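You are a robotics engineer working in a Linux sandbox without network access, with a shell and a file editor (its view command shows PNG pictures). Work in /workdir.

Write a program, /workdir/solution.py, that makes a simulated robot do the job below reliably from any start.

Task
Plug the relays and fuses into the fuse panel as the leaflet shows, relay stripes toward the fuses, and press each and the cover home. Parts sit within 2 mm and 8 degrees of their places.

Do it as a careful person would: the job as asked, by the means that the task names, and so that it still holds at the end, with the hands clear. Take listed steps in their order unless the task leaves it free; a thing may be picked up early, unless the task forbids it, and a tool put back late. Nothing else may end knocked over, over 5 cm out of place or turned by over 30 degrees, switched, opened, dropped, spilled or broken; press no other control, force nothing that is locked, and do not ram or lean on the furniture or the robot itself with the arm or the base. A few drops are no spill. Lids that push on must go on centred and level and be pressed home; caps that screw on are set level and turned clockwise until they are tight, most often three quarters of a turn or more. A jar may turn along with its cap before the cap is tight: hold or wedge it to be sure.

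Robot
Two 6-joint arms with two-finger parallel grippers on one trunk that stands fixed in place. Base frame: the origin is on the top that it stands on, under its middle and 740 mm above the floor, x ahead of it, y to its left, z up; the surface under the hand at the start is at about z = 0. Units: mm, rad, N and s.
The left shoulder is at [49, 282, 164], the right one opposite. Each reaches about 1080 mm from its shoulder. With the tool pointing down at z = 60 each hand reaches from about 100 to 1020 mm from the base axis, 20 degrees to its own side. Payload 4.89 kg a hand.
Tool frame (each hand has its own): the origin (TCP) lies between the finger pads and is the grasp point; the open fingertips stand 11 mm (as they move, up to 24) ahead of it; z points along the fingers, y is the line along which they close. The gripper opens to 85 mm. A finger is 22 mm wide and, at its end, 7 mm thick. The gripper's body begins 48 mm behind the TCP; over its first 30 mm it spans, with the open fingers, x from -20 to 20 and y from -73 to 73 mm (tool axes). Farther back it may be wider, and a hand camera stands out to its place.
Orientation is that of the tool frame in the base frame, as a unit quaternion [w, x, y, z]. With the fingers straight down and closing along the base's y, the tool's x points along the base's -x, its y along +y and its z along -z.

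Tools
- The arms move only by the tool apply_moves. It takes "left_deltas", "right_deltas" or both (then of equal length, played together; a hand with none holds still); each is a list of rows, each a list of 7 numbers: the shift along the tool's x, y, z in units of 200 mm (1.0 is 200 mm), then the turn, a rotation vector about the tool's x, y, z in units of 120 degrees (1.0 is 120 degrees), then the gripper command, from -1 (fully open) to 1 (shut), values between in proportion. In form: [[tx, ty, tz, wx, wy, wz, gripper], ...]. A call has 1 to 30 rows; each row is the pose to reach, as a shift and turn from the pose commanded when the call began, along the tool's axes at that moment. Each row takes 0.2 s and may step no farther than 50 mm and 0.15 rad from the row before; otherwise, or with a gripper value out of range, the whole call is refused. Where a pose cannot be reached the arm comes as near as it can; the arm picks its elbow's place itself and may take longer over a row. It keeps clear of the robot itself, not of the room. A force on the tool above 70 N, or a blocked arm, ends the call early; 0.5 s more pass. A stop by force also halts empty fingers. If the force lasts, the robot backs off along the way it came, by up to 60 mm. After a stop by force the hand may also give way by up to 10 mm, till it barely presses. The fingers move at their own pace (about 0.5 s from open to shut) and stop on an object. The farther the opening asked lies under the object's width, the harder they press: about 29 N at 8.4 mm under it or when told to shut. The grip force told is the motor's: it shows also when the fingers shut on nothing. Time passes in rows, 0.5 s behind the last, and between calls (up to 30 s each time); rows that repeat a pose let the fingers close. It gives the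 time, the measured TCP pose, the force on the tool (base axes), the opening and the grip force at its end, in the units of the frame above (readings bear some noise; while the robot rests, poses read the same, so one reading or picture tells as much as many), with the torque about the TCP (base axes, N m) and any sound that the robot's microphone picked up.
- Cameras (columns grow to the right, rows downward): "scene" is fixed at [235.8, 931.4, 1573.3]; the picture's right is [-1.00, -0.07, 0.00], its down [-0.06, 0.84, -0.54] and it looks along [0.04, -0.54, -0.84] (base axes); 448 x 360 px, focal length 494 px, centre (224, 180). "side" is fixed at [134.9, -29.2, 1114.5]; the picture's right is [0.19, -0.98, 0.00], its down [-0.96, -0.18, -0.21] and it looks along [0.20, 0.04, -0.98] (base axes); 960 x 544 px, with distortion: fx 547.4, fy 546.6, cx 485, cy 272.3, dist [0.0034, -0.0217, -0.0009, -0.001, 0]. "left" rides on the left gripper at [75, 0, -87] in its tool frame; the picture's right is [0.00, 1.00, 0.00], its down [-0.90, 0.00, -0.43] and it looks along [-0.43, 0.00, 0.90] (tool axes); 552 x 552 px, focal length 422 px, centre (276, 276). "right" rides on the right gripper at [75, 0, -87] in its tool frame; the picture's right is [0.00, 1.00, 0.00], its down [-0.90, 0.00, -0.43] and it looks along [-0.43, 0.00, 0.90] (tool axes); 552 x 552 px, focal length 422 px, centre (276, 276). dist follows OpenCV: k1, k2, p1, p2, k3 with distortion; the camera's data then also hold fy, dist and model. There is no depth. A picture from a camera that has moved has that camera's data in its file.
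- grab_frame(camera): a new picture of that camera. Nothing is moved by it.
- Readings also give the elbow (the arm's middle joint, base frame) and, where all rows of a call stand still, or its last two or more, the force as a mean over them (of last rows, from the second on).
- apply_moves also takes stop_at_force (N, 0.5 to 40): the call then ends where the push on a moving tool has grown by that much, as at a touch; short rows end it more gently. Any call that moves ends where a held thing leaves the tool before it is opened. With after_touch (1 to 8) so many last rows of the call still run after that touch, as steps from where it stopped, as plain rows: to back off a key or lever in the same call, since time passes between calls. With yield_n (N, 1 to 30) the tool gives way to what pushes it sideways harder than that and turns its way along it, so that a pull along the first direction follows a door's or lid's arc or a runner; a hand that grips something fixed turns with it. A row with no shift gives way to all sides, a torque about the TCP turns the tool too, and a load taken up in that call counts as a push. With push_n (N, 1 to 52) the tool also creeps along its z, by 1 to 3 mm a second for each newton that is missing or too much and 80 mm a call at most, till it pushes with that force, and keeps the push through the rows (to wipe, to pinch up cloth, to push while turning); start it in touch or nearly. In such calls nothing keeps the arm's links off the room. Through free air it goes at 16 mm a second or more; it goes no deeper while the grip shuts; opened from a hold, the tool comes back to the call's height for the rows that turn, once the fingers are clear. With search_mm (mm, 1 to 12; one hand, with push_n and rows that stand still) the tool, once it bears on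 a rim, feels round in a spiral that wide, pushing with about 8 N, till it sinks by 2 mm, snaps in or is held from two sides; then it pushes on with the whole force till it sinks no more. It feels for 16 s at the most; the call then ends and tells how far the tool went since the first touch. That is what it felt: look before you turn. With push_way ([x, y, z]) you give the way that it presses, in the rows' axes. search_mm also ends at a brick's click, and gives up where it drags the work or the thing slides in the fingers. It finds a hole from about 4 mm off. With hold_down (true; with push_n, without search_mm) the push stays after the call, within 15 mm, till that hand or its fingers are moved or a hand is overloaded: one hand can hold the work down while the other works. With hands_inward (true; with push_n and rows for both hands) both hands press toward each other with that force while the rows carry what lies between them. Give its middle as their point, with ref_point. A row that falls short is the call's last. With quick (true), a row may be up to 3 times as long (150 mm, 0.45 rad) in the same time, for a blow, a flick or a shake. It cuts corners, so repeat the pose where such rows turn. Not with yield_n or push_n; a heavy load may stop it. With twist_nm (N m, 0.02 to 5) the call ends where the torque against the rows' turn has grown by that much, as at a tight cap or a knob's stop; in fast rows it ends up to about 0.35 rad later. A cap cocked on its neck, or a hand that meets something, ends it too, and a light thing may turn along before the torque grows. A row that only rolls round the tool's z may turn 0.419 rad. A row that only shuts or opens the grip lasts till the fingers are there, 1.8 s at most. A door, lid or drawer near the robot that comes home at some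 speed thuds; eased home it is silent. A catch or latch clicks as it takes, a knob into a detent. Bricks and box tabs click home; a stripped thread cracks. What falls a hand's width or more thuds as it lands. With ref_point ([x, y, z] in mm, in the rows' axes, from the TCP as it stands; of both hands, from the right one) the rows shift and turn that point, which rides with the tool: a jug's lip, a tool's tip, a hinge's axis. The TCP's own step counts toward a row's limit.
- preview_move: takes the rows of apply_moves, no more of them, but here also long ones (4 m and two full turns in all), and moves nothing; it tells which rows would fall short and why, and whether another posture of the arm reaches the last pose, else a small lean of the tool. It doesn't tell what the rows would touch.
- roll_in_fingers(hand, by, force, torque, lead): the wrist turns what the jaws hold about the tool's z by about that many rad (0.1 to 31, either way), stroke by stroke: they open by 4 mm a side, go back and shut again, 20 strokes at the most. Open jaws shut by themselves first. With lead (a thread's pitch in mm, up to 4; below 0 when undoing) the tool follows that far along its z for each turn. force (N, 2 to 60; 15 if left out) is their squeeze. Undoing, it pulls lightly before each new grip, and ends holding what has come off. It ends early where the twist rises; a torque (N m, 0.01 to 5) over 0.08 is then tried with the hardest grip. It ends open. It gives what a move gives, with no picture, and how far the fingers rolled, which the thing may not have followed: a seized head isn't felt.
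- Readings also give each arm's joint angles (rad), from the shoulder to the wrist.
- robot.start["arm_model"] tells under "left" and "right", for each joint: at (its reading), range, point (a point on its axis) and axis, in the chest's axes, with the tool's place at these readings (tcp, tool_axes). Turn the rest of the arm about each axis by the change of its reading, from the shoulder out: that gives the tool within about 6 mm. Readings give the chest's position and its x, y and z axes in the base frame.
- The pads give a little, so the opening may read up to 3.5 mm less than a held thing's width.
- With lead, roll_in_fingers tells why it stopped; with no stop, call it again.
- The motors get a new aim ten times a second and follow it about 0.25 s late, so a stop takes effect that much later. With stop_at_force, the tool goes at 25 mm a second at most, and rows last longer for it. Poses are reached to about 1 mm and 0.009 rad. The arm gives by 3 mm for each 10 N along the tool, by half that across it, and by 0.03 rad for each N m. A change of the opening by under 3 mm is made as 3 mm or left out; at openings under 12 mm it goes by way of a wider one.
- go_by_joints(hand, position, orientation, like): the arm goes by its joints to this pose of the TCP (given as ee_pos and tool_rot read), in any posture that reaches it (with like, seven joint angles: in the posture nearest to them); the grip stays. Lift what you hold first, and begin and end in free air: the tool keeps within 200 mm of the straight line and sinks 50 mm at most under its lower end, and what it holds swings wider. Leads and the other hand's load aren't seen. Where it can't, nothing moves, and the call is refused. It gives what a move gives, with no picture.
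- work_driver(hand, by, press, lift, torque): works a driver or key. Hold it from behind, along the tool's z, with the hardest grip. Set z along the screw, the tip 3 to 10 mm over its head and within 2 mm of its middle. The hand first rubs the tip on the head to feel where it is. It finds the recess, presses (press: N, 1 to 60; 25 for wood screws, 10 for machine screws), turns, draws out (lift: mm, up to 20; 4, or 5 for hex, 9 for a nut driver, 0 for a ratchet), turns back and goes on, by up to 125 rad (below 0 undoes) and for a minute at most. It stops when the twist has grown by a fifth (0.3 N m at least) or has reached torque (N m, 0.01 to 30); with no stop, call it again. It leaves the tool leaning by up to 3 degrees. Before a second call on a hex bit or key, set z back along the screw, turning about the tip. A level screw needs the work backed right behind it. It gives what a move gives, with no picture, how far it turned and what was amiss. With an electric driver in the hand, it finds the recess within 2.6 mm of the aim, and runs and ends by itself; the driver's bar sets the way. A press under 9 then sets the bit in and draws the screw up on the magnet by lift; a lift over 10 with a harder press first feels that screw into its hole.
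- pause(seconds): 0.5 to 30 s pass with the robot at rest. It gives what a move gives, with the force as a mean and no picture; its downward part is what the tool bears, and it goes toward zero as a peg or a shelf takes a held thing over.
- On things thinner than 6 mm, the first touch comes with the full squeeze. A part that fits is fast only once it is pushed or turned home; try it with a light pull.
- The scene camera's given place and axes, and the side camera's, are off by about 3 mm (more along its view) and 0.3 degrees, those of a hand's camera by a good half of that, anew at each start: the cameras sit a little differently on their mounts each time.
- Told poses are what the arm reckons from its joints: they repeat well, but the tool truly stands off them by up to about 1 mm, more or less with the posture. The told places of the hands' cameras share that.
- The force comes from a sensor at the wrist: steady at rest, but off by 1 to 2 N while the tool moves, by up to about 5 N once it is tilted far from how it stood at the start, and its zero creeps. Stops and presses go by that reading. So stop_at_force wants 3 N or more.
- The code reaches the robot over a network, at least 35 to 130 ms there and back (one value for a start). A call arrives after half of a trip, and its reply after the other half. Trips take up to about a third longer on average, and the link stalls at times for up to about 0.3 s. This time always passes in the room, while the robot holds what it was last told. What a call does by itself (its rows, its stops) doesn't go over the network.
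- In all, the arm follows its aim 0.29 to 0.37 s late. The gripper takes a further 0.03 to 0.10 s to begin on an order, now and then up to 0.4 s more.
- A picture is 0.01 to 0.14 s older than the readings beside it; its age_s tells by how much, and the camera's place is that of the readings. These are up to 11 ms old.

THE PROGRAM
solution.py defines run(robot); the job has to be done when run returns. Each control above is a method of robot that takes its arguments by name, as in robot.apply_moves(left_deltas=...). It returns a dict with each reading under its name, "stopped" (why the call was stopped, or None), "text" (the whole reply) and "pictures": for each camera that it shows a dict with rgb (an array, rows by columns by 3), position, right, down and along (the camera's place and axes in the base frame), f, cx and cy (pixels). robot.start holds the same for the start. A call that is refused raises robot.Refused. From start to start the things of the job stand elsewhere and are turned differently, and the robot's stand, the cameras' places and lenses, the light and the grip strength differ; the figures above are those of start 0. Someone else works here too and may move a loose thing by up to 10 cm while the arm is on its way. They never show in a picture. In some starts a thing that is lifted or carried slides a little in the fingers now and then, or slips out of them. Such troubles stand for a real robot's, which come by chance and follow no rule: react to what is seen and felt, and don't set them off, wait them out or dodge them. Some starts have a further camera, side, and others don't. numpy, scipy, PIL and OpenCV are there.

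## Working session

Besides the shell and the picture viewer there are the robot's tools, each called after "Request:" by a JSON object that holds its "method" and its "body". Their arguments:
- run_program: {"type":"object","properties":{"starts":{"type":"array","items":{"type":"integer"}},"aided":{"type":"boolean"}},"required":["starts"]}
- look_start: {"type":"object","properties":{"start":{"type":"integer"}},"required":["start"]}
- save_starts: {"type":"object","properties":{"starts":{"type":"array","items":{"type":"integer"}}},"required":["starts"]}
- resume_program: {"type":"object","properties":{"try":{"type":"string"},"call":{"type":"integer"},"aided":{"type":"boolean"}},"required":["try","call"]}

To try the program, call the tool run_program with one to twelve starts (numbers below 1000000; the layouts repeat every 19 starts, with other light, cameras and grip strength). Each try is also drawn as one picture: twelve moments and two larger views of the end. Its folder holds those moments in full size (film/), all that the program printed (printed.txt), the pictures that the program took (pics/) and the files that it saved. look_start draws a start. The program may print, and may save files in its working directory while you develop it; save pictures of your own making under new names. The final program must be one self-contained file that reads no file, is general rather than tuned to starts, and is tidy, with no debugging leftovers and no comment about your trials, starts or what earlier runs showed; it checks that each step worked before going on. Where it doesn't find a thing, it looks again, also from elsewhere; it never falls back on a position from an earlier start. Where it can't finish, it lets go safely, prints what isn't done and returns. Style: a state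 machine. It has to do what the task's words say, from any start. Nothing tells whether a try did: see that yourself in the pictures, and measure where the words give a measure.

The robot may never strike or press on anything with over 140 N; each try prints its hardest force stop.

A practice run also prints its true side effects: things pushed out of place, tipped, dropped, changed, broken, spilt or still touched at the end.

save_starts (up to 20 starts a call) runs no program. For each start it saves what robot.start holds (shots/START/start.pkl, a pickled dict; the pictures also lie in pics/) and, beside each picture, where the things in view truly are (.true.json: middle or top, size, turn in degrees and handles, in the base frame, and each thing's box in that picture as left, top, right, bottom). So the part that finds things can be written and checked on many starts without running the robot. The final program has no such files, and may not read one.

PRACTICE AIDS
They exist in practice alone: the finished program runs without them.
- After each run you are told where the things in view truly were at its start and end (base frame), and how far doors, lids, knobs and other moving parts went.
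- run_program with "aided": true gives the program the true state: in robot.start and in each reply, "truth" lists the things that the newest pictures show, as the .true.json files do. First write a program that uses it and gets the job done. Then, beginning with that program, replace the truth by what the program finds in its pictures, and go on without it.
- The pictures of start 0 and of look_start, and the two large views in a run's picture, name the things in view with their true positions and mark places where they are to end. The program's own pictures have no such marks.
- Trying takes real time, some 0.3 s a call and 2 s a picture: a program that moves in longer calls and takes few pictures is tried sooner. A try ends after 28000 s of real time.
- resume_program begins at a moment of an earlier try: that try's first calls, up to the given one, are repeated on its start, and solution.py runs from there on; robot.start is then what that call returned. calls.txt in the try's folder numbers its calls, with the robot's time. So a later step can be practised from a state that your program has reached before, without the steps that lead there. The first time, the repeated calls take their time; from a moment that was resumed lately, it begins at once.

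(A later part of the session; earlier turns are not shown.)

```bash
cd /workdir; cat src/g_find.py
```

```text
# --------------------------------------------------------------------------------------
# Finding things
# --------------------------------------------------------------------------------------

ON_THE_LEVEL = np.array([1.0, 1.0, 0.0, 0.0, 0.0, 1.0])


class TopView:
    """The table from above, put together from pictures."""

    CELL = 3.0
    POINTS = np.dstack(np.meshgrid(np.arange(-170, 860, CELL), np.arange(-780, 780, CELL), indexing="ij"))

    def __init__(self, pictures):
        self.pictures, self.lookups = pictures, {}

    def tone(self, name, height):
        """The mean of a tone at that height over the pictures that show each cell."""
        if height not in self.lookups:
            points = np.dstack([self.POINTS, np.full(self.POINTS.shape[:2], height)])
            self.lookups[height] = [(picture.project(points)[0].astype(np.float32), picture.shows(points))
                                    for picture in self.pictures]
        total, count = np.zeros((2,) + self.POINTS.shape[:2], np.float32)
        for picture, (pixels, shown) in zip(self.pictures, self.lookups[height]):
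            total += shown * sample(picture.tone(name), pixels)
            count += shown
        return total / (count + 0.05)

    def spots(self, name, height, half, count, things):
        """Places (x, y, yaw) on the table where a patch of that tone and size stands out most."""
        tone = self.tone(name, height)
        for panel in (thing for thing in things if thing.kind == "panel"):
            tone *= TABLE.moved(panel.pose).distance(np.dstack([self.POINTS, np.full(tone.shape, -10)])) < 0
        size = int((math.hypot(*half) + 15) / self.CELL)
        offsets = np.dstack(np.mgrid[-size:size + 1, -size:size + 1]) * self.CELL
        yaws = np.arange(0, 180, 180 if half[0] == half[1] else 5) * DEG
        answers = []
        for yaw in yaws:
            excess = (np.abs(offsets @ turn(Z, yaw)[:2, :2]) - half).max(axis=-1)
            inside, ring = excess < 0, (excess > 5) & (excess < 14)
            answers.append(cv2.filter2D(tone, -1, np.float32(inside / inside.sum() - 0.8 * ring / ring.sum())))
        answer, yaw = np.max(answers, axis=0), yaws[np.argmax(answers, axis=0)]
        found = []
        while len(found) < count and answer.max() > 0.08:
            cell = np.unravel_index(answer.argmax(), answer.shape)
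            found.append((*self.POINTS[cell], yaw[cell]))
            answer[length(self.POINTS - self.POINTS[cell]) < 2.2 * min(half)] = 0
        return found


def showing(pictures, point, radius, count):
    """The pictures that show the surroundings of a point best."""
    points = (point + radius * grid((-1, 0, 1), (-1, 0, 1), [0]))[None]
    shares = np.array([picture.shows(points, radius).mean() for picture in pictures])
    merits = shares - np.array([length(picture.eye - point) for picture in pictures]) / 1500
    return [pictures[index] for index in np.argsort(-merits)[:count] if shares[index] > 0.4 * shares.max() > 0]


def find_leaflet(pictures):
    fitter = Fitter("leaflet", "", pictures)
    seeds = fitter.best(upright(*grid(np.arange(440, 800, 20), np.arange(-300, 301, 30), [0]).T), 6)
    pose = fitter.climb(seeds, ON_THE_LEVEL * (15, 15, 0, 0, 0, 0.05), brood=24)[0]
    return Thing("leaflet", pose)


def find_large(kind, view, things):
    """Candidates for the panel, a block or the cover, each with its score."""
    figure, found = FIGURES[kind], []
    top = PANEL_TOP if kind == "panel" else 0.0
    for x, y, yaw in view.spots(figure.tone, 20, figure.box.half[:2], 5 if kind == "cover" else 2, things):
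        pictures = showing(view.pictures, np.array([x, y, 20]), 50, 4)
        if pictures:
            seeds = upright(x, y, yaw + np.array([0, 0, math.pi, math.pi]), top)
            pose, score = Fitter(kind, "", pictures).climb(seeds, ON_THE_LEVEL * (4, 4, 0, 0, 0, 0.04), rounds=11)
            if not intrudes(Thing(kind, pose), things):
                found.append((score, Thing(kind, pose)))
    return found


def fit_resting(fitter, kind, attitude, centre, floor, reach=4):
    steps = range(-reach, reach + 1, 4)
    x, y, yaw = grid(steps, steps, np.arange(0, 360, 5 if kind == "cover" else 15) * DEG).T
    seeds = fitter.best(at_rest(kind, attitude, centre[0] + x, centre[1] + y, yaw, floor), 5)
    return fitter.climb(seeds, ON_THE_LEVEL * (2, 2, 0, 0, 0, 0.04 if kind == "cover" else 0.1), brood=24)


def fit_tumbled(fitter, centre):
    """Fits a part in any attitude and at any height, near a point and where the pictures show most of its colour."""
    count = 2000
    way = fitter.pictures[0].eye - centre
    on_ray = centre + way * ((RANDOM.uniform(4, 62, count) - centre[2]) / way[2])[:, None]
    around = np.tile(on_ray, (10, 1)) + RANDOM.uniform(-18, 18, (10 * count, 3)) * (1, 1, 0)
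    shares = sum(sample(cv2.GaussianBlur(picture.tone(fitter.colour), (0, 0), 20), picture.project(around[None])[0])[0]
                 for picture in fitter.pictures)
    centres = np.vstack([on_ray + RANDOM.normal(0, 2.5, (count, 3)), *[around[np.argsort(-shares)[:count // 10]]] * 10])
    seeds = pose_of(Rotation.random(len(centres), RANDOM).as_matrix(), centres) @ shift(-fitter.pivot)
    pose = fitter.climb(fitter.best(seeds, 24), (3, 3, 4, 0.25, 0.25, 0.25), rounds=12)[0]
    # A body looks much the same when turned by quarters; the pins tell which way it is.
    return fitter.climb(fitter.best(quarter_turns(pose, fitter.pivot), 8), (1.5, 1.5, 2, 0.1, 0.1, 0.1), rounds=12)


def find_fallen_cover(pictures):
    """The cover if it rests on the panel or beside it, though not flat on the table; or None.

    Its roll is left out unless it lies on its side: upright jaws hold it all the same.
    """
    fitter, fits = Fitter("cover", "", pictures), []
    height, pitch, roll = grid(range(15, 80, 8), np.arange(-18, 19, 6) * DEG, np.arange(-90, 90, 15) * DEG).T
    for x, y, yaw in TopView(pictures).spots("smoke", 50, fitter.figure.box.half[:2], 3, []):
        seeds = upright(x, y, yaw, height) @ turn(X, pitch) @ turn(Y, roll) @ shift(-fitter.pivot)
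        fits.append(fitter.climb(fitter.best(seeds, 16), (4, 10, 4, 0.04, 0.15, 0.04), 14, axes=turn(Z, yaw)[:3, :3]))
    poses = [pose for pose, _ in fits if placed(pose, fitter.pivot[None])[0, 2] > 18]
    pose = max(poses, key=fitter.evidence, default=None)
    if pose is None or fitter.evidence(pose) < 0.5:
        return None
    across = unit(np.cross(pose[:3, 1], Z))
    level = frame(across, np.cross(across, pose[:3, 1]), origin_of(pose @ shift(fitter.pivot))) @ shift(-fitter.pivot)
    return Thing("cover", level if abs(pose[2, 2]) > 0.55 else pose)


def quarter_turns(pose, pivot):
    return pose @ shift(pivot) @ pose_of(Rotation.create_group("O").as_matrix()) @ shift(-pivot)


def intrudes(thing, others):
    """Whether a thing's body would reach deep into another thing, or lie in good part within one."""
    body = thing.boxes()[0]
    outer, inner = (placed(body.pose, grid(*[steps] * 3) * body.half) for steps in ((-1, 0, 1), np.linspace(-0.8, 0.8, 5)))
    return any(box.distance(outer).min() < -5 or np.mean(box.distance(inner) < 0) > 0.25
               for box in POST + [box for other in others for box in other.boxes()])


def find_parts(kind, colour, view, things, any_attitude=False):
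    """Candidates for the parts of one kind and colour, each with its score."""
    found, searches = [], [(colour, LYING[kind], 1.0)]
    if kind == "relay":
        # One that is upside down shows only its black base, which tells less.
        searches.append(("black", STANDING[kind][0], 0.8))
    for (tone, attitude, trust), floor in itertools.product(searches, (0, 23)):
        height = floor + 1.7 * attitude[1]
        for x, y, _ in view.spots(tone, height, (11, 11), 9 if tone == "black" else 6, things):
            centre = np.array([x, y, height])
            under, pictures = floor_under(centre, things), showing(view.pictures, centre, 12, 3)
            if pictures and (any_attitude or (under > 0) == (floor > 0)):
                fitter = Fitter(kind, colour, pictures)
                part = Thing(kind, fit_resting(fitter, kind, attitude, centre, under)[0], colour)
                if any_attitude:
                    part.pose = examine(part, pictures, things)[0].pose
                if not intrudes(part, things):
                    found.append((trust * fitter.evidence(part.pose), part))
    return found


def find_loose(kind, colour, view, things):
    return find_large(kind, view, things) if kind == "cover" else find_parts(kind, colour, view, things)


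def choose(candidates, names, least):
    """The best candidates that fill the list of names, no two of them in one place."""
    chosen, names = [], list(names)
    for score, thing in sorted(candidates, key=lambda candidate: -candidate[0]):
        if (score > least and thing.name in names
                and all(length(thing.centre - other.centre) > 21 for other in chosen)):
            chosen.append(thing)
            names.remove(thing.name)
    return chosen


# --------------------------------------------------------------------------------------
# Measuring things from close by
# --------------------------------------------------------------------------------------

def rectified(picture, pose, low, high, cell):
    """The brightness on a patch of a frame's x-y plane, where it is in view, and its points."""
    spots = np.dstack(np.meshgrid(*(np.arange(a, b + cell / 2, cell) for a, b in zip(low, high)), indexing="ij"))
    points = placed(pose, np.dstack([spots, np.zeros(spots.shape[:2])]))
    return sample(picture.light, picture.project(points)[0]), picture.shows(points, 8), spots


def sight_slots(picture, panel):
    """The numbers of the slots that a picture shows clearly, and their pixel positions."""
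    cell, search, low = 0.25, 24, np.array([-56, -122])
    light, shown, spots = rectified(picture, panel, low, -low, cell)
    dark = cv2.morphologyEx(light, cv2.MORPH_BLACKHAT, np.ones((25, 25), np.uint8)) * shown

    def window(slot, margin=0.0, offset=0):
        first, last = (np.round((slot[:2] + sign * (slot[2:] + margin) - low) / cell).astype(int) + offset
                       for sign in (-1, 1))
        return slice(first[0], last[0] + 1), slice(first[1], last[1] + 1)

    pattern = np.zeros_like(dark)
    for slot in SLOTS:
        pattern[window(slot)] = 1
    pattern = (pattern - cv2.blur(pattern, (17, 17)))[search:-search, search:-search]
    answer = cv2.matchTemplate(dark, pattern, cv2.TM_CCORR)
    offset = np.array(np.unravel_index(answer.argmax(), answer.shape)) - search
    numbers, middles = [], []
    for number, slot in enumerate(SLOTS):
        around = window(slot, 1.5, offset)
        contrast = np.percentile(dark[around], 85)
        weights = ramp(dark[around] / (contrast + 1e-6), 0.35, 0.65).ravel()
        if shown[around].all() and contrast > 0.2 and 0.6 < weights.sum() * cell ** 2 / (4 * slot[2] * slot[3]) < 1.4:
            numbers.append(number)
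            middles.append((*weights @ spots[around].reshape(-1, 2) / weights.sum(), 0))
    return numbers, picture.project(placed(panel, np.reshape(middles, (-1, 3))))[0]


def measure_panel(pictures, panel):
    """The panel's pose and the error of the camera's mounting, from the slots in one hand's pictures."""
    sightings = [(picture, *sight_slots(picture, panel)) for picture in pictures]
    sightings = [sighting for sighting in sightings if len(sighting[1]) >= 10]
    if len(sightings) < 3:
        return None
    spreads = np.r_[10, 10, 0.05, [1.2] * 3, [0.003] * 3, [0.35] * 3 * len(sightings)]

    def residuals(scaled):
        values = scaled * spreads
        slots = placed(panel @ upright(*values[:3]), np.c_[SLOTS[:, :2], np.zeros(len(SLOTS))])
        misses = [picture.pixels(placed(inverse(shift(sway) @ nudged(picture.told, values[3:9])), slots[numbers])) - pixels
                  for (picture, numbers, pixels), sway in zip(sightings, values[9:].reshape(-1, 3))]
        misses = np.concatenate(misses).ravel() / 0.5
        return np.r_[misses / (1 + (misses / 2) ** 2) ** 0.25, scaled]

    values = least_squares(residuals, np.zeros(len(spreads))).x * spreads
    return panel @ upright(*values[:3]), values[3:9]


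def examine(thing, pictures, others):
    """Fits a thing afresh around its place, in whatever attitude it has. Returns it and the evidence."""
    kind, centre = thing.kind, thing.centre
    supports = [GROUND] + [box for other in others for box in other.boxes() if box.distance(centre) < 60]
    floor = floor_under(centre, others)
    # A fuse's pins hardly show against the panel.
    pins_unclear = kind == "fuse" and floor > PANEL_TOP - 1
    fitter = Fitter(kind, thing.colour, pictures, () if kind == "cover" else supports, 0.05 if pins_unclear else 0.2)
    fits = [fit_resting(fitter, kind, attitude, centre, floor, 8) for attitude in [LYING[kind]] + STANDING[kind]]
    pose, score = max(fits, key=lambda fit: fit[1])
    fits = [fitter.climb(np.array([pose, pose, thing.pose]), (1.5, 1.5, 2, 0.12, 0.12, 0.06), rounds=12)]
    good_enough = 0.66 if pose[2, 3] < 15 else 0.9
    while kind != "cover" and len(fits) < 4 and max(fit[1] for fit in fits) < good_enough:
        fits.append(fit_tumbled(fitter, centre))
    tumbled, better = max(fits, key=lambda fit: fit[1])
    distance, angle = apart(pose @ shift(fitter.pivot), tumbled @ shift(fitter.pivot))
    if better > score + 0.045 and (distance > 3.5 or angle > 0.15):
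        pose = tumbled
    found = Thing(kind, pose, thing.colour, facing_known=not pins_unclear)
    if kind != "fuse":
        found = face_relay(found, fitter) if kind == "relay" else face_cover(found, pictures)
    return found, fitter.evidence(found.pose)


def true_to_colour(thing, pictures):
    """Whether no other colour of its kind fits a thing clearly better."""
    scores = {colour: Fitter(kind, colour, pictures).score(thing.pose[None])[0]
              for kind, colour, _ in STEPS if kind == thing.kind}
    return all(score < scores[thing.colour] + 0.06 for score in scores.values())


def refit(thing, pictures):
    """The pose of a thing that may have been pushed a little, and the evidence for it."""
    fitter = Fitter(thing.kind, thing.colour, pictures)
    spread = ON_THE_LEVEL * (2, 2, 0, 0, 0, 1.2 / fitter.figure.box.half.max())
    pose = fitter.climb(np.array([thing.pose] * 2), spread)[0]
    return pose, fitter.evidence(pose)


def has_slid(kind, grasp, before, after):
    """Whether the edges of a held part lie elsewhere in the hand's picture than they did."""
    corners = before.pixels(placed(inverse(grasp @ CAMERA_ON_TOOL), SHAPES[kind][0].corners()))
    (left, top), (right, bottom) = np.clip([corners.min(axis=0), corners.max(axis=0)], 7, 540).astype(int)
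    inset = (right - left) // 5
    first, second = (np.sqrt(picture.edges()[:, left + inset:right - inset, 2]) for picture in (before, after))
    return cv2.matchTemplate(second[top - 7:bottom + 7], first[top - 6:bottom + 6], cv2.TM_CCOEFF_NORMED).max() < 0.24


def face_cover(cover, pictures):
    """Turns the cover's pose so that its label, seen as print or as a dark patch, is at -x."""
    poses, signs = cover.pose @ turn(Z, [0, math.pi]), np.zeros(2)
    for (side, pose), picture in itertools.product(enumerate(poses), pictures):
        light, shown, _ = rectified(picture, pose @ frame(Z, -X, (-21, 0, 0)), (10, -50), (19, 50), 0.5)
        if abs(unit(picture.eye - cover.centre) @ pose[:3, 0]) > 0.3 and shown.mean() > 0.9:
            levels = [np.median(light[:, first:first + 12]) for first in (20, 48, 140, 168)]
            busy = [np.median(np.abs(np.diff(light[:, a:b])).mean(axis=1)) for a, b in ((64, 136), (0, 32), (168, 200))]
            signs[side] += min(abs(levels[0] - levels[1]), abs(levels[2] - levels[3])) + 3 * max(busy[0] - max(busy[1:]), 0)
    return Thing("cover", poses[signs.argmax()], facing_known=bool(signs.max() > 0.02 + 2 * signs.min()))


def stripe_contrast(pose, colour, picture):
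    """How clearly a picture shows the stripe where a relay at that pose has it; NaN if that side is out of view."""
    if unit(picture.eye - origin_of(pose)) @ pose[:3, 2] < 0.3:
        return np.nan
    light, shown, _ = rectified(picture, pose, (-14.5, -8), (10, 8), 0.5)
    if shown[:21].mean() < 0.85:
        return np.nan
    light = -light if colour == "white" else light
    ridge = np.minimum(light[6:15] - light[:9], light[6:15] - light[12:21])
    lettering = np.median(np.ptp(light[24:], axis=1))
    return min(np.percentile(ridge, 20, axis=1).max(), 2 * lettering)


def face_relay(relay, fitter):
    """Turns a relay's pose by quarters till its pins and its stripe are where the pictures show them."""
    poses = quarter_turns(relay.pose, fitter.pivot)
    contrasts = np.fmax.reduce([[stripe_contrast(pose, relay.colour, picture) for pose in poses]
                                for picture in fitter.pictures])
    scores = fitter.score(poses)
    contrasts[scores < scores.max() - 0.12] = np.nan
    merits = scores + np.nan_to_num(0.3 * ramp(contrasts, 0.04, 0.3) - 0.08)
    # Most relays lie with the stripe upright, so that is the guess where nothing tells.
    best = np.argmax(merits + 0.01 * poses[:, 2, 1])
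    rival = np.nanmax(np.r_[np.delete(contrasts, best), 0])
    return Thing("relay", poses[best], relay.colour, facing_known=bool(contrasts[best] > max(0.14, 1.8 * rival)))
```

```bash
cd /workdir; cat src/h_plan.py src/i_rig.py
```

```text
# --------------------------------------------------------------------------------------
# Planning how to take, carry and drag things
# --------------------------------------------------------------------------------------

HOVER = 40.0
LET_GO_HEIGHT = 4.0
SELF_MARGINS = (55.0, 30.0, 12.0)
GRIP_WIDTH = {"fuse": 29.1, "relay": 28.0, "cover": 42.0}
# Points (across, up) on a side face that the pads should cover, and how many make a full grip.
# A fuse is held by its lip.
GRIP_ZONE = {"fuse": grid(np.linspace(-4, 4, 7), (-0.5, -1.5, -2.5, -6, -10)),
             "relay": grid(np.linspace(-12, 12, 7), (-2, -5, -9, -13, -17, -22)),
             "cover": grid([*range(-88, -15, 8), -9, -3, 3, 9, *range(16, 89, 8)], (5, 10, 15, 20, 25))}
FULL_GRIP = {"fuse": 35, "relay": 42, "cover": 40}
SOCKET_ROOM = {"fuse": 0.3, "relay": 1.5, "cover": 1.5}
CLOSING_TURNS = {"fuse": [0], "relay": [0, 90], "cover": [0]}
# The attitudes in which a thing may be laid down to be taken anew.
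LAID_DOWN = {kind: [(LYING[kind][0] @ turn(Z, roll * DEG), LYING[kind][1]) for roll in rolls]
             for kind, rolls in (("fuse", [0, 180]), ("relay", [0, 90, 180, 270]), ("cover", [0]))}
LAID_DOWN["relay"].append(ON_ITS_PINS)
STEEPEST_LEAN = 66 * DEG


@dataclass
class Move:
    """Takes a thing with the tool at grasp, in the thing's frame, and brings it to the goal."""
    arm: Arm
    grasp: np.ndarray
    opening: float
    goal: np.ndarray
    merit: float = 0.0
    plugs_in: bool = False


def finger_height(tools, gap):
    return placed(tools, finger_points(gap))[..., 2].min(axis=-1)


def hand_height(tools):
    spheres = hand_spheres(WIDE_OPEN)
    return (placed(tools, spheres[:, :3])[..., 2] - spheres[:, 3]).min(axis=-1)


def upright_enough(tools):
    return -tools[..., 2, 2] > math.cos(STEEPEST_LEAN)


def grasps_of(kind, rests):
    """Tool poses in a thing's frame, and how well the pads cover its grip zone at each.

    Each rest is a pose of the thing and the height that the fingers must stay above there.
    """
    zone, width = GRIP_ZONE[kind], GRIP_WIDTH[kind]
    zone, tip = np.c_[np.zeros(len(zone)), zone], fingertip(width)
    reach = np.abs(zone[:, 1]).max() / 2 + 6
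    quarter, lean, flip, across = grid(CLOSING_TURNS[kind], range(0, 360, 5), (0, 180), np.linspace(-reach, reach, 11)).T
    sides = turn(Z, quarter * DEG)
    grasps = (sides @ shift(zone.mean(axis=0)) @ turn(X, lean * DEG) @ frame(Y, -Z) @ turn(Z, flip * DEG)
              @ shift(across[:, None] * X + (12 - tip) * Z))
    usable = np.all([upright_enough(pose @ grasps) for pose, _ in rests], axis=0)
    grasps, sides = grasps[usable], sides[usable]
    back = np.zeros(len(grasps))
    for pose, floor in rests:
        tools = pose @ grasps
        back = np.maximum(back, (floor - finger_height(tools, width)) / -tools[:, 2, 2])
    back = back + np.array([[0], [2], [4], [8], [12], [16]])
    grasps = grasps @ shift(-back[..., None] * Z)
    pads = placed(inverse(grasps) @ sides, zone)
    holds = (ramp(PAD_HALF_WIDTH - np.abs(pads[..., 0]), -1, 1) * ramp(tip - pads[..., 2], -1, 1)).sum(axis=-1)
    return grasps.reshape(-1, 4, 4), holds.ravel() / FULL_GRIP[kind]


def varied(grasps, merits, count):
    """The numbers of the best grasps, no two of them of nearly the same attitude."""
    chosen, merits = [], merits.copy()
    while len(chosen) < count and (merits > 0).any():
        chosen.append(merits.argmax())
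        merits[apart(grasps[chosen[-1]], grasps)[1] < 0.25] = -1
    return chosen


class Planner:
    """Finds ways to handle one thing among the others."""

    def __init__(self, thing, others, homes, rooms, failures):
        self.thing, self.others, self.homes, self.rooms, self.failures = thing, others, homes, rooms, failures
        self.kind, self.width, self.arms = thing.kind, GRIP_WIDTH[thing.kind], list(rooms)
        self.panel = next(other for other in others if other.kind == "panel")
        self.on_edge = self.kind == "fuse" and abs(thing.pose[2, 1]) < 0.3
        self.rest = (thing.pose, floor_under(thing.centre, others) + 1.5)
        # After each failure the fingers are given more room.
        self.finger_room = 1 + min(1.5 * len(failures), 4)

    def spare(self, arm, tools, opening, shuts=True):
        """The room that is left when the hand comes straight down to each of these poses and shuts there."""
        room, shut = self.rooms[arm], finger_points(self.width - 6) if opening and shuts else None
        spare = room.clearance(arm.chain, tools, opening, shut, on_table=True)
        for height in (HOVER, 12):
            free = spare > 0
            spare[free] = np.minimum(spare[free], room.clearance(arm.chain, raised(tools[free], height), opening, shut))
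        for failed_arm, failed in self.failures:
            if failed_arm is arm and len(tools):
                distance, angle = apart(failed, tools)
                spare[(distance < 20) & (angle < 0.2)] = -1
        return spare

    def picks(self, arm, pose, grasps, holds):
        """The merit of each grasp, below zero where it can't be taken, and the opening for it."""
        tools = pose @ grasps
        merits, openings = np.full(len(tools), -1.0), np.zeros(len(tools))
        for play, bonus in ((16, 0.15), (9, 0.0)):
            opening = self.width + play
            spare = self.spare(arm, tools, opening)
            for height in (10, 20):
                fingers = placed(raised(tools, height), finger_points(opening))
                spare[SHAPES[self.kind][0].moved(pose).distance(fingers).min(axis=-1) < 2] = -1
            merit = np.where(spare > self.finger_room, holds + bonus + np.minimum(spare, 7) / 20, -1)
            openings[merit > merits], merits = opening, np.maximum(merit, merits)
        return merits, openings

    def plug_grasps(self, arm, rest, home):
        """The grasps of a resting thing with which an arm can also plug it in."""
        home = raised(home, LET_GO_HEIGHT)
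        grasps, holds = grasps_of(self.kind, [rest, (home, PANEL_TOP + LET_GO_HEIGHT + 1)])
        grasps, holds = grasps[holds > 0.4], holds[holds > 0.4]
        spare = self.spare(arm, home @ grasps, self.width + 9)
        usable = spare > SOCKET_ROOM[self.kind]
        if self.rooms[arm].self_margin == SELF_MARGINS[-1]:
            # As a last resort the fingers may brush a neighbour's sides.
            usable = self.spare(arm, home @ grasps, self.width + 9, shuts=False) > 1.5
        steepness = -np.maximum((home @ grasps)[:, 2, 2], (rest[0] @ grasps)[:, 2, 2])
        return grasps[usable], (holds + np.clip(spare, 0, 7) / 15 + 0.3 * ramp(spare, 0.3, 2.3) + 0.8 * steepness)[usable]

    def direct(self):
        """The best move that takes the thing straight to one of its homes, or None."""
        moves = []
        for (rank, arm), home in itertools.product(enumerate(self.arms), self.homes[:2 * self.thing.facing_known]):
            grasps, holds = self.plug_grasps(arm, self.rest, home)
            merits, openings = self.picks(arm, self.thing.pose, grasps, holds)
            if (merits > 0).any():
                best = merits.argmax()
                moves.append(Move(arm, grasps[best], openings[best], home, merits[best] - 0.05 * rank, True))
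        return max(moves, key=lambda move: move.merit, default=None)

    def free_places(self):
        """Places on the table with room around them, the handiest first."""
        places = grid(np.arange(90, 640, 30), np.arange(-540, 541, 30), [8])
        room = np.min([box.distance(places) for other in self.others for box in other.boxes()], axis=0)
        inside = -TABLE.moved(self.panel.pose).distance(places - 100 * Z)
        cost = length(places - self.panel.centre) + 0.5 * length(places - self.thing.centre) - 2 * np.minimum(room, 80)
        return places[np.argsort(cost)][((room > 45) & (inside > 80))[np.argsort(cost)]]

    def final_grasps(self, attitude):
        """A few arms and grasps that would plug the thing in from this attitude."""
        found, pose = [], at_rest(self.kind, attitude, 0, 0, 0)
        for arm, home in itertools.product(self.arms, self.homes):
            grasps, holds = self.plug_grasps(arm, (pose, 1.5), home)
            found += [(arm, grasps[index]) for index in varied(grasps, holds * (hand_height(pose @ grasps) > 12), 4)]
        return found

    def handy_picks(self, arm, rests):
        """A few good moves of different attitude that only take the thing up."""
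        grasps, holds = grasps_of(self.kind, rests)
        grasps, holds = grasps[holds > 0.25], holds[holds > 0.25]
        merits, openings = self.picks(arm, rests[0][0], grasps, holds - 0.5 * (1 + (rests[0][0] @ grasps)[:, 2, 2]))
        return [Move(arm, grasps[index], openings[index], None, merits[index]) for index in varied(grasps, merits, 6)]

    def fetch(self):
        """A move that lays the thing down where it can be taken for plugging in, or None."""
        places = self.free_places()
        for attitude in sorted(LAID_DOWN[self.kind], key=lambda attitude: -attitude[0][2, :3] @ self.thing.pose[2, :3]):
            rests = [self.rest, (at_rest(self.kind, attitude, 0, 0, 0), 1.5)]
            moves = sorted((move for arm in self.arms for move in self.handy_picks(arm, rests)),
                           key=lambda move: -move.merit)
            finals = self.final_grasps(attitude) if moves else []
            for first in range(0, len(places) if finals else 0, 40):
                x, y, yaw = np.array([(*place[:2], yaw * DEG) for place in places[first:first + 40]
                                      for yaw in range(0, 360, 30)]).T
                goals, usable = at_rest(self.kind, attitude, x, y, yaw), np.zeros(len(x), bool)
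                for arm, grasp in finals:
                    usable[~usable] = self.spare(arm, goals[~usable] @ grasp, self.width + 16) > 9
                for move in moves:
                    free = goals[usable][self.spare(move.arm, goals[usable] @ move.grasp, self.width + 16) > 6]
                    if len(free):
                        # The hand should not have to swing far with its load.
                        joints = move.arm.chain.solve(np.array([self.thing.pose, *free]) @ move.grasp)[0]
                        move.goal = free[np.argmin(np.abs(joints[1:] - joints[0]).sum(axis=-1)
                                                   + np.linspace(0, 2, len(free)))]
                        return move
        return None

    def slides(self):
        """Shifts over the table that meet nothing, those that leave most room beside the thing first."""
        thing = self.thing
        boxes = POST + [box for other in self.others for box in other.boxes()]
        bearing, distance = grid(np.arange(0, 360, 10) * DEG, (20, 35, 60, 100, 160)).T
        slides = distance[:, None] * turn(Z, bearing)[:, :3, 0]

        def gaps(points):
            return np.min([box.distance(points).min(axis=-1) for box in boxes], axis=0)

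        points = placed(thing.pose, outline_points(self.kind)[::2])
        passing = gaps(points + np.linspace(0, 1, 15)[:, None, None, None] * slides[:, None])
        rubbing = np.maximum(np.minimum(passing[0], 2) - passing.min(axis=0), 0)
        across = thing.pose[:3, :2].T[np.abs(thing.pose[2, :2]).argmin()]
        beside = placed(upright(*thing.centre[:2], heading(across), thing.centre[2]), grid((-26, 26), (-11, 11), [0]))
        inward = length(thing.centre - self.panel.centre) - length(thing.centre + slides - self.panel.centre)
        merits = (np.minimum(gaps(beside + slides[:, None]), 18) + 0.3 * np.minimum(passing[-1], 20)
                  + 0.05 * inward - 0.05 * distance - 8 * rubbing)
        merits[TABLE.moved(self.panel.pose).distance((thing.centre + slides) * (1, 1, 0) - 100 * Z) > -50] = -np.inf
        if self.on_edge:
            # A fuse that stands on an edge is to be tipped over.
            merits[(np.abs(unit(slides) @ thing.pose[:3, 1]) < 0.7) | (distance > 60)] -= 20
        if thing.centre[2] > PANEL_TOP + 8:
            # Fingers that slip off it must not get far among the parts on the panel.
            merits[distance > 35] -= 30
        chosen = []
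        while len(chosen) < 10 and merits.max() > -15:
            chosen.append(slides[merits.argmax()])
            merits[length(slides - chosen[-1]) < 0.4 * length(chosen[-1])] = -np.inf
        return chosen

    def drag(self):
        """A move that slides the thing under the shut fingertips, if it can to where it can be taken; or None."""
        thing = self.thing
        if (self.rooms[self.arms[0]].self_margin > SELF_MARGINS[-1] and not self.on_edge
                and any(self.handy_picks(arm, [self.rest]) for arm in self.arms)):
            return None
        top = thing.centre + (60 - min(entry_depth(box, thing.centre + 60 * Z, -Z) for box in thing.boxes())) * Z
        lean, bearing, spin = grid((0, 18, 36, 52), range(0, 360, 30), range(0, 360, 45)).T * DEG
        tools = turn(Z, bearing) @ turn(Y, lean) @ turn(Z, spin - bearing) @ FINGERS_DOWN
        tips = placed(tools, finger_points(0))
        lowest = np.exp(tips[..., 2].min(axis=-1, keepdims=True) - tips[..., 2])[..., None]
        tools = shift(top - np.sum(tips * lowest, axis=1) / lowest.sum(axis=1)) @ tools
        starts = {arm: self.spare(arm, raised(tools, 2), 0) for arm in self.arms}
        moves = []
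        for slide, arm in itertools.product(self.slides(), self.arms):
            spare = starts[arm].copy()
            for share in (1, 0.66, 0.33):
                free = spare > 1
                spare[free] = np.minimum(spare[free], self.spare(arm, shift(share * slide + 2 * Z) @ tools[free], 0))
            if spare.max() > 1:
                best = np.where(spare > 1, np.minimum(spare, 6) - 20 * lean, -np.inf).argmax()
                move = Move(arm, inverse(thing.pose) @ tools[best], 0.0, shift(slide) @ thing.pose)
                rest = (shift(0.9 * slide) @ thing.pose, self.rest[1])
                if any(self.handy_picks(taker, [rest]) for taker in self.arms):
                    return move
                moves.append(move)
        return min(moves, key=lambda move: length(origin_of(move.goal) - self.panel.centre), default=None)


# --------------------------------------------------------------------------------------
# Both arms among the things on the table
# --------------------------------------------------------------------------------------

# What is kept clear of until the table has been seen, and the layer that no route enters.
UNKNOWN_TABLE = [Box.spanning((400, -350, 0), (900, 400, 275)), Box.spanning((-100, -700, 0), (900, 700, 50))]
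UNKNOWN_WALL = Box.spanning((640, -2000, 0), (1200, 2000, 2000))
LOW_LAYER = Box.spanning((-2000, -2000, 0), (2000, 2000, 30))
NEXT_TABLES = [Box.spanning((x, side * 1160 - 500, -PANEL_TOP), (600, side * 1160 + 500, top))
               for side in (-1, 1) for x, top in ((-600, 50), (170, 280))]


class Rig:
    """Moves the arms about without touching anything, and takes pictures."""

    def __init__(self, robot):
        self.robot = robot
        self.arms = [Arm(robot, "left"), Arm(robot, "right")]
        self.things, self.keep_out = [], list(UNKNOWN_TABLE)
        self.table_colours = {}

    def other(self, arm):
        return self.arms[1 - self.arms.index(arm)]

    def room(self, arm, margin, things=None, postures=PARKINGS):
        other = self.other(arm)
        boxes = [box for thing in (self.things if things is None else things) for box in thing.boxes()]
        return Room(self.keep_out + boxes,
                    [np.vstack([other.chain.foot(), other.chain.whole(q, WIDE_OPEN)]) for q in postures], margin)

    def route(self, arm, goal, posture, margin, load=None):
        room = self.room(arm, margin, postures=[posture])
        room.boxes.append(LOW_LAYER)
        return room.route(arm.chain, arm.aim, goal, max(arm.opening, arm.gap), load)

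    def park(self, arm, parkings=PARKINGS):
        for margin, q in itertools.product(SELF_MARGINS, parkings):
            path = self.route(arm, arm.chain.tool(q), self.other(arm).joints, margin)
            if path is not None and (arm.can_follow(path) or margin == SELF_MARGINS[-1]):
                arm.opening = WIDE_OPEN if arm.gap > 60 else arm.opening
                if arm.follow(path):
                    return True
        return False

    def go(self, arm, goal, load=None, then=()):
        """Brings the tool to a pose from which it can go on to these, with the other arm out of its way."""
        other = self.other(arm)
        self.arms = [arm, other]
        parkings = sorted(PARKINGS, key=lambda q: length(q - other.joints))
        for margin, q in itertools.product(SELF_MARGINS, parkings):
            path = self.route(arm, goal, q, margin, load)
            if (path is not None and (length(q - other.joints) < 0.1 or self.park(other, [q]))
                    and arm.can_follow(path, then)):
                return arm.follow(path)
        return False

    def shoot(self, arm):
        """A shot of a hand's camera, and where the robot was when it was taken."""
        other = self.other(arm)
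        spheres = np.vstack([arm.chain.foot(), other.chain.foot(), other.chain.whole(other.joints, other.gap),
                             *arm.chain.spheres(arm.joints, arm.gap)[:2]])
        return self.robot.grab_frame(camera=arm.name)["pictures"][arm.name], arm.gap, spheres

    def picture(self, arm, hidden_by, exposure=None):
        shot, gap, spheres = exposure or self.shoot(arm)
        picture = Picture(shot, self.table_colours[arm.name], arm.camera_error, gap, spheres)
        picture.hide(hidden_by)
        return picture

    def sight(self, arm, tools, points, things):
        """For each tool pose, which of the points its camera would see."""
        cameras = tools @ CAMERA_ON_TOOL
        own = np.concatenate(arm.chain.spheres(arm.chain.solve(tools)[0], WIDE_OPEN)[:3], axis=-2)
        fixed = np.vstack([arm.chain.foot(), self.other(arm).chain.foot()])
        seen = in_frame(cameras, points)
        for row, eye, spheres in zip(seen, origin_of(cameras), own):
            row &= ~blocked(eye, points, np.vstack([spheres, fixed]))
            for box in POST + [box for thing in things for box in thing.boxes()]:
                row &= entry_depth(box, eye, points - eye) > 1
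        return seen

    def open_views(self, arm, tools, margin):
        room = self.room(arm, margin)
        room.boxes.append(LOW_LAYER)
        return tools[room.clearance(arm.chain, tools, WIDE_OPEN) > 8]

    def look(self, target, direction, distance, hidden_by, earlier=(), arms=None):
        """A picture of a point from about that direction and distance, unlike the earlier ones; or None."""
        tools = np.concatenate([view_poses(target, distance + more, np.array([8, 24, 40, 54]) * DEG,
                                           np.arange(0, 360, 20) * DEG) for more in (0, 70)])
        near = [thing for thing in hidden_by if min(box.distance(target) for box in thing.boxes()) < 150]
        points = target + grid((-12, 0, 12), (-12, 0, 12), [4])
        offers = []
        for margin, (rank, arm) in itertools.product(SELF_MARGINS[:2], enumerate(arms or self.arms)):
            views = self.open_views(arm, tools, margin)
            if len(views):
                rays = origin_of(views @ CAMERA_ON_TOOL) - target
                travel = np.abs(arm.chain.solve(views)[0] - arm.joints).max(axis=-1)
                merits = (3 * unit(rays) @ direction + 3 * self.sight(arm, views, points, near).mean(axis=-1)
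                          - 0.08 * travel - length(rays) / 300 - 0.1 * rank + margin / 100)
                for picture in earlier:
                    likeness = unit(rays) @ unit(picture.eye - target)
                    merits -= np.where(likeness > 0.99, np.inf, 1.5 * ramp(likeness, 0.88, 0.97))
                offers += [(merits[index], arm, views[index]) for index in np.argsort(-merits)[:3]
                           if np.isfinite(merits[index])]
        for _, arm, view in sorted(offers, key=lambda offer: -offer[0])[:4]:
            arm.opening = WIDE_OPEN
            if self.go(arm, view):
                return self.picture(arm, hidden_by)
        return None

    def scan(self, hidden_by):
        """Pictures that cover the table, each time from other places."""
        cells = grid(np.arange(-60, 720, 40), np.arange(-620, 661, 40), [10])
        worth = np.where((np.abs(cells[:, 1]) < 480) & (cells[:, 0] < 600), 1, 0.35)
        seen, exposures = np.zeros(len(cells)), []
        for arm in list(self.arms):
            arm.opening = WIDE_OPEN
            targets = grid((80, 230, 380, 530), arm.chain.side * np.array([0, 160, 320, 480]), [0])
            targets[:, :2] += RANDOM.uniform(-30, 30, 2)
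            bearings = (np.arange(8) + RANDOM.uniform()) * 45 * DEG
            views = np.concatenate([view_poses(target, 430, [0, 22 * DEG], bearings) for target in targets])
            views = self.open_views(arm, views, SELF_MARGINS[0])
            sights = self.sight(arm, views, cells, []) & (arm.chain.side * cells[:, 1] > -60)
            for _ in range(7):
                gains = sights @ (worth * 0.35 ** seen)
                best = np.argmax(gains / (3 + np.abs(arm.chain.solve(views)[0] - arm.joints).max(axis=-1)))
                if self.go(arm, views[best]):
                    exposures.append((arm, self.shoot(arm)))
                    seen += sights[best]
                sights[best] = False
        for arm in self.arms:
            if arm.name not in self.table_colours:
                self.table_colours[arm.name] = table_colour([shot for by, (shot, _, _) in exposures if by is arm])
        return [self.picture(arm, hidden_by, exposure) for arm, exposure in exposures]
```

```bash
cd /workdir; cat src/c_body.py
```

```text
# --------------------------------------------------------------------------------------
# The robot's body: kinematics and room to move
# --------------------------------------------------------------------------------------

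UPPER_ARM, FOREARM, WRIST_SIDEWAYS, WRIST_AHEAD, WRIST_TO_TCP = 425.0, 392.2, 133.3, 99.7, 242.0
FINGERS_DOWN = np.diag([-1.0, 1.0, -1.0, 1.0])
CAMERA_PITCH = 25.5 * DEG
CAMERA_ON_TOOL = shift((75, 0, -87)) @ turn(Y, -CAMERA_PITCH) @ turn(Z, 90 * DEG)
WIDE_OPEN = 85.0
PAD_HALF_WIDTH = 11.0
# Distance behind the fingertip, and the finger's thickness and half width there.
FINGER_PROFILE = [(0, 7.5, 11), (3, 8.5, 11), (6, 10, 11), (12, 12.5, 11), (19, 15, 11),
                  (26, 18.5, 11), (36, 25, 14), (47, 33, 19)]
POST = [Box.spanning((-44, -44, 0), (44, 44, 70)), Box.spanning((-95, -34, 60), (38, 34, 110)),
        Box.spanning((-20, -25, 84), (77, 25, 114)), Box.spanning((-500, -25, 100), (25, 25, 1200))]
# Joint angles that keep an idle arm high and its shoulder turned one of three ways.
PARKINGS = [np.array([swing, -0.15, 1.2, 1.05, math.pi / 2, 0.0]) for swing in (-0.6, -1.4, 0.15)]


def fingertip(gap):
    """How far the fingertips stand ahead of the TCP at this opening."""
    return math.sqrt(57.5 ** 2 - (gap / 2 - 5.7) ** 2) - 33.7


def finger_points(gap):
    rows = [(across * half, side * (gap / 2 + depth), fingertip(gap) - back)
            for back, thickness, half in FINGER_PROFILE for depth in (0, thickness)
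            for across in (-1, -0.5, 0, 0.5, 1) for side in (-1, 1)
            if (back < (30 if depth else 10) or across in (-1, 0, 1)) and (depth or back < 40)]
    return np.array(rows)


def hand_spheres(gap):
    """The gripper behind its fingers as spheres (x, y, z, radius) in the tool's frame."""
    rows = [(0, y, -62, 22) for y in (-54, -27, 0, 27, 54)]
    rows += [(0, side * (gap / 2 + 15), -40, 19) for side in (-1, 1)]
    rows += [(0, 0, z, 40) for z in (-100, -125, -150)]
    rows += [(50, 0, -112, 18)] + [(x, y, -98, 21) for x in (72, 90) for y in (-10, 10)]
    rows += [(-45, y, z, 13) for y in (-10, 10) for z in (-88, -108)]
    return np.array(rows, float)


def sphere_gaps(a, b):
    """The least gap between two sets of spheres, for each entry of the stack."""
    first, second = a[..., :3], b[..., :3]
    squares = (dot(first, first)[..., :, None] + dot(second, second)[..., None, :]
               - 2 * first @ np.swapaxes(second, -1, -2))
    return (np.sqrt(np.maximum(squares, 0)) - a[..., :, None, 3] - b[..., None, :, 3]).min(axis=(-2, -1))


class Chain:
    """The six joints of one arm."""

    def __init__(self, name, start):
        model = start["arm_model"][name]
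        self.side = 1.0 if name == "left" else -1.0
        self.base = np.array(start["chest position"]) + model["point"][0]
        self.limits = np.delete(np.array(model["range"]), 2, axis=0)

    def links(self, q):
        """The elbow, the wrist's root, the sideways axis, the wrist's axis and the tool's pose."""
        swing = turn(Z, -self.side * q[..., 0])
        ahead, sideways = swing[..., :3, 0], -self.side * swing[..., :3, 1]
        slopes = np.cumsum(q[..., 1:3], axis=-1)[..., None]
        limbs = np.sin(slopes) * ahead[..., None, :] + np.cos(slopes) * Z
        elbow = self.base + UPPER_ARM * limbs[..., 0, :]
        root = elbow + FOREARM * limbs[..., 1, :]
        wrist = swing @ turn(Y, q[..., 1] + q[..., 2] - q[..., 3])
        tool = (wrist @ turn(X, self.side * (q[..., 4] - math.pi / 2))
                @ turn(Z, self.side * q[..., 5]) @ FINGERS_DOWN)
        tool[..., :3, 3] = (root + WRIST_SIDEWAYS * sideways + WRIST_AHEAD * wrist[..., :3, 0]
                            + WRIST_TO_TCP * tool[..., :3, 2])
        return elbow, root, sideways, wrist[..., :3, 0], tool

    def tool(self, q):
        return self.links(q)[-1]

    def solve(self, tool):
        """Joint angles for tool poses, and whether each is within comfortable reach."""
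        along = tool[..., :3, 2]
        centre = origin_of(tool) - WRIST_TO_TCP * along - self.base
        radius = length(centre[..., :2])
        yaw = heading(centre) + self.side * np.arcsin(np.minimum(WRIST_SIDEWAYS / radius, 1))
        swing = turn(Z, yaw)
        ahead, left = swing[..., :3, 0], swing[..., :3, 1]
        axis = unit(np.cross(along, left))
        pitch = np.arctan2(-axis[..., 2], dot(axis, ahead))
        root = centre - WRIST_AHEAD * axis
        out, up = dot(root, ahead), root[..., 2]
        cosine = (out ** 2 + up ** 2 - UPPER_ARM ** 2 - FOREARM ** 2) / (2 * UPPER_ARM * FOREARM)
        bend = np.arccos(np.clip(cosine, -1, 1))
        lean = np.arctan2(out, up) - np.arctan2(FOREARM * np.sin(bend), UPPER_ARM + FOREARM * np.cos(bend))
        tip = np.arccos(np.clip(-self.side * dot(along, left), -1, 1))
        rest = inverse(swing @ turn(Y, pitch) @ turn(X, self.side * (tip - math.pi / 2))) @ tool @ FINGERS_DOWN
        q = np.stack([-self.side * yaw, lean, bend, lean + bend - pitch, tip,
                      self.side * heading(rest[..., :3, 0])], axis=-1)
        inside = (q > self.limits[:, 0] + 0.06) & (q < self.limits[:, 1] - 0.06)
        return q, inside.all(axis=-1) & (radius > 175) & (np.abs(bend - 1.55) < 1.2) & (np.sin(tip) > 0.3)

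    def foot(self):
        return np.array([(*self.base[:2], z, r) for z, r in ((20, 78), (100, 63), (180, 63))])

    def spheres(self, q, gap):
        """The shoulder with the upper arm, the forearm, the wrist and the hand, as spheres."""
        elbow, root, sideways, axis, tool = self.links(q)
        base = np.broadcast_to(self.base, elbow.shape)
        corner = root + WRIST_SIDEWAYS * sideways
        centre, along = corner + WRIST_AHEAD * axis, tool[..., :3, 2]

        def rod(start, end, count, radius):
            centres = np.moveaxis(np.linspace(start, end, count), 0, -2)
            return np.concatenate([centres, np.full(centres.shape[:-1] + (1,), radius)], axis=-1)

        upper = [rod(base + 90 * sideways, base + 155 * sideways, 2, 64),
                 rod(base + 138 * sideways, elbow + 138 * sideways, 8, 57)]
        fore = [rod(elbow + 15 * sideways, elbow + 155 * sideways, 3, 64),
                rod(elbow, root + 26 * unit(root - elbow), 8, 46)]
        wrist = [rod(root - 28 * sideways, corner, 5, 46), rod(corner - 32 * axis, centre, 4, 47),
                 rod(centre - 28 * along, centre + 70 * along, 3, 46)]
        hand = hand_spheres(gap)
        radii = np.broadcast_to(hand[:, 3:], elbow.shape[:-1] + hand[:, 3:].shape)
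        hand = [placed(tool, hand[:, :3]), radii]
        return [np.concatenate(group, axis=-2) for group in (upper, fore, wrist)] + [np.concatenate(hand, -1)]

    def whole(self, q, gap):
        """All that moves, fingers included, as one set of spheres."""
        tool = self.tool(q)
        tips = placed(tool, grid([0], (-gap / 2 - 8, gap / 2 + 8), (-15, 10)))
        tips = np.concatenate([tips, np.full(tips.shape[:-1] + (1,), 18.0)], axis=-1)
        return np.concatenate(self.spheres(q, gap) + [tips], axis=-2)


@dataclass
class Room:
    """What an arm has to keep clear of: boxes, and the other arm in one of some postures."""
    boxes: list
    postures: list
    self_margin: float

    HAND_MARGIN, ARM_MARGIN = 2.0, 10.0

    def clearance(self, chain, tools, gap, load=None, on_table=False):
        """The room to spare at each tool pose, far below zero where it is out of reach.

        The load is given as points in the tool's frame. With on_table, the fingers and the
        load may come right down to the table.
        """
        q, reached = chain.solve(tools)
        spare = np.full(reached.shape, -1000.0)
        if not reached.any():
            return spare
        q, tools = q[reached], tools[reached]
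        upper, fore, wrist, hand = chain.spheres(q, gap)
        fine = finger_points(gap) if load is None else np.vstack([finger_points(gap), load])
        points = placed(tools, fine)
        arm = np.concatenate([upper, fore, wrist], axis=-2)
        lowest = points[..., 2].min(axis=-1)
        least = np.where(lowest > -0.5, 100.0, lowest) if on_table else lowest
        for spheres, margin in ((hand, self.HAND_MARGIN), (arm, self.ARM_MARGIN)):
            least = np.minimum(least, (spheres[..., 2] - spheres[..., 3]).min(axis=-1) - margin)
        reach = length(fine).max()
        for box in POST + self.boxes:
            distance = box.distance(origin_of(tools))
            near = distance < reach + 40
            if near.any():
                least[near] = np.minimum(least[near], box.distance(points[near]).min(axis=-1))
            for spheres, margin, extent in ((hand, self.HAND_MARGIN, 230), (arm, self.ARM_MARGIN, 2000)):
                near = (distance < extent) & ((spheres[..., 2] - spheres[..., 3]).min(axis=-1)
                                              < box.corners()[:, 2].max() + 40)
                if near.any():
                    gaps = box.distance(spheres[near, :, :3]) - spheres[near, :, 3]
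                    least[near] = np.minimum(least[near], gaps.min(axis=-1) - margin)
        tips = np.concatenate([points[:, ::7], np.zeros(points[:, ::7].shape[:-1] + (1,))], axis=-1)
        grip = np.concatenate([hand, tips], axis=-2)
        ends = np.concatenate([grip, wrist], axis=-2)
        clear = least > -5
        grip, ends, whole = grip[clear], ends[clear], np.concatenate([grip, arm], axis=-2)[clear]
        others = np.max([sphere_gaps(whole, posture) for posture in self.postures], axis=0)
        gaps = [sphere_gaps(ends, upper[clear]), sphere_gaps(ends, chain.foot()), sphere_gaps(grip, fore[clear]),
                others + 0.25 * self.self_margin]
        posts = [(box.distance(whole[..., :3]) - whole[..., 3]).min(axis=-1) - 0.4 * self.self_margin for box in POST]
        least[clear] = np.min([least[clear], *posts, np.min(gaps, axis=0) - self.self_margin], axis=0)
        spare[reached] = least
        return spare

    def route(self, chain, start, goal, gap, load=None):
        """A dense path of tool poses from start to goal that stays as low as it can, or None."""
        ends = np.array([start, goal])
        spares = self.clearance(chain, ends, gap, load)
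        if spares[1] < 0:
            return None

        def leg(*choices):
            """The first free path through one of these lists of stops."""
            for stops, straight in itertools.product(choices, (True, False)):
                path = np.concatenate([sweep(chain, a, b, straight) for a, b in zip(stops, stops[1:])])
                # The margin grows from what the ends leave to its full size.
                away = length((origin_of(path)[:, None] - origin_of(ends))[..., :2])
                margins = np.minimum((spares - 1 + 0.08 * away).min(axis=1), 12)
                if (all((self.clearance(chain, path[::step], gap, load) >= margins[::step]).all() for step in (8, 1))
                        and np.abs(np.diff(chain.solve(path)[0], axis=0)).max() < 0.4):
                    return list(path)
            return []

        for lift in (0, 20, 45, 80, 140, 220, 350):
            path = leg([start, raised(start, lift), raised(goal, lift), goal])
            if path:
            stops = waypoints(chain, ends, min(ends[:, 2, 3].min(), 250) + lift)
            for stop in stops[self.clearance(chain, stops, gap, load) > 15][:6 * (lift > 20)]:
                there = leg([start, raised(start, max(stop[2, 3] - start[2, 3], 0)), stop], [start, stop])
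                back = there and leg([stop, raised(goal, max(stop[2, 3] - goal[2, 3], 0)), goal], [stop, goal])
                if back:
                    return np.array(there + back)
        return None


def waypoints(chain, ends, height):
    """Poses with the fingers down in the open middle of the table, those nearest to the way first."""
    joints = chain.solve(ends)[0]
    stops = shift(grid((200, 300, 400, 500), chain.side * np.array([-60, 60, 180, 300]), [height])) @ FINGERS_DOWN
    stops = stops @ turn(Z, chain.side * (joints[:, 5].mean() - chain.solve(stops)[0][:, 5]))
    return stops[np.argsort(length(chain.solve(stops)[0][:, None] - joints).sum(axis=1))]


def sweep(chain, start, goal, straight):
    """Poses that turn as the joints would, along a line or along the joints' own arc."""
    ends = chain.solve(np.array([start, goal]))[0]
    count = 2 + int(max(apart(start, goal)[0] / 12, np.abs(ends[1] - ends[0]).sum() / 0.05))
    poses = chain.tool(np.linspace(*ends, count))
    line = np.linspace(origin_of(start), origin_of(goal), count)
    kept = slice(0, 3) if straight else slice(2, 3)
    poses[:, kept, 3] = line[:, kept]
    poses[0], poses[-1] = start, goal
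    return poses


def view_poses(target, distance, tilts, bearings):
    """Tool poses whose camera looks at the target, tilted from straight down toward a bearing."""
    tilt, bearing = grid(tilts, bearings).T
    tools = turn(Z, bearing) @ turn(Y, CAMERA_PITCH - tilt) @ FINGERS_DOWN
    cameras = tools @ CAMERA_ON_TOOL
    return shift(target - distance * cameras[:, :3, 2] - origin_of(cameras)) @ tools
```

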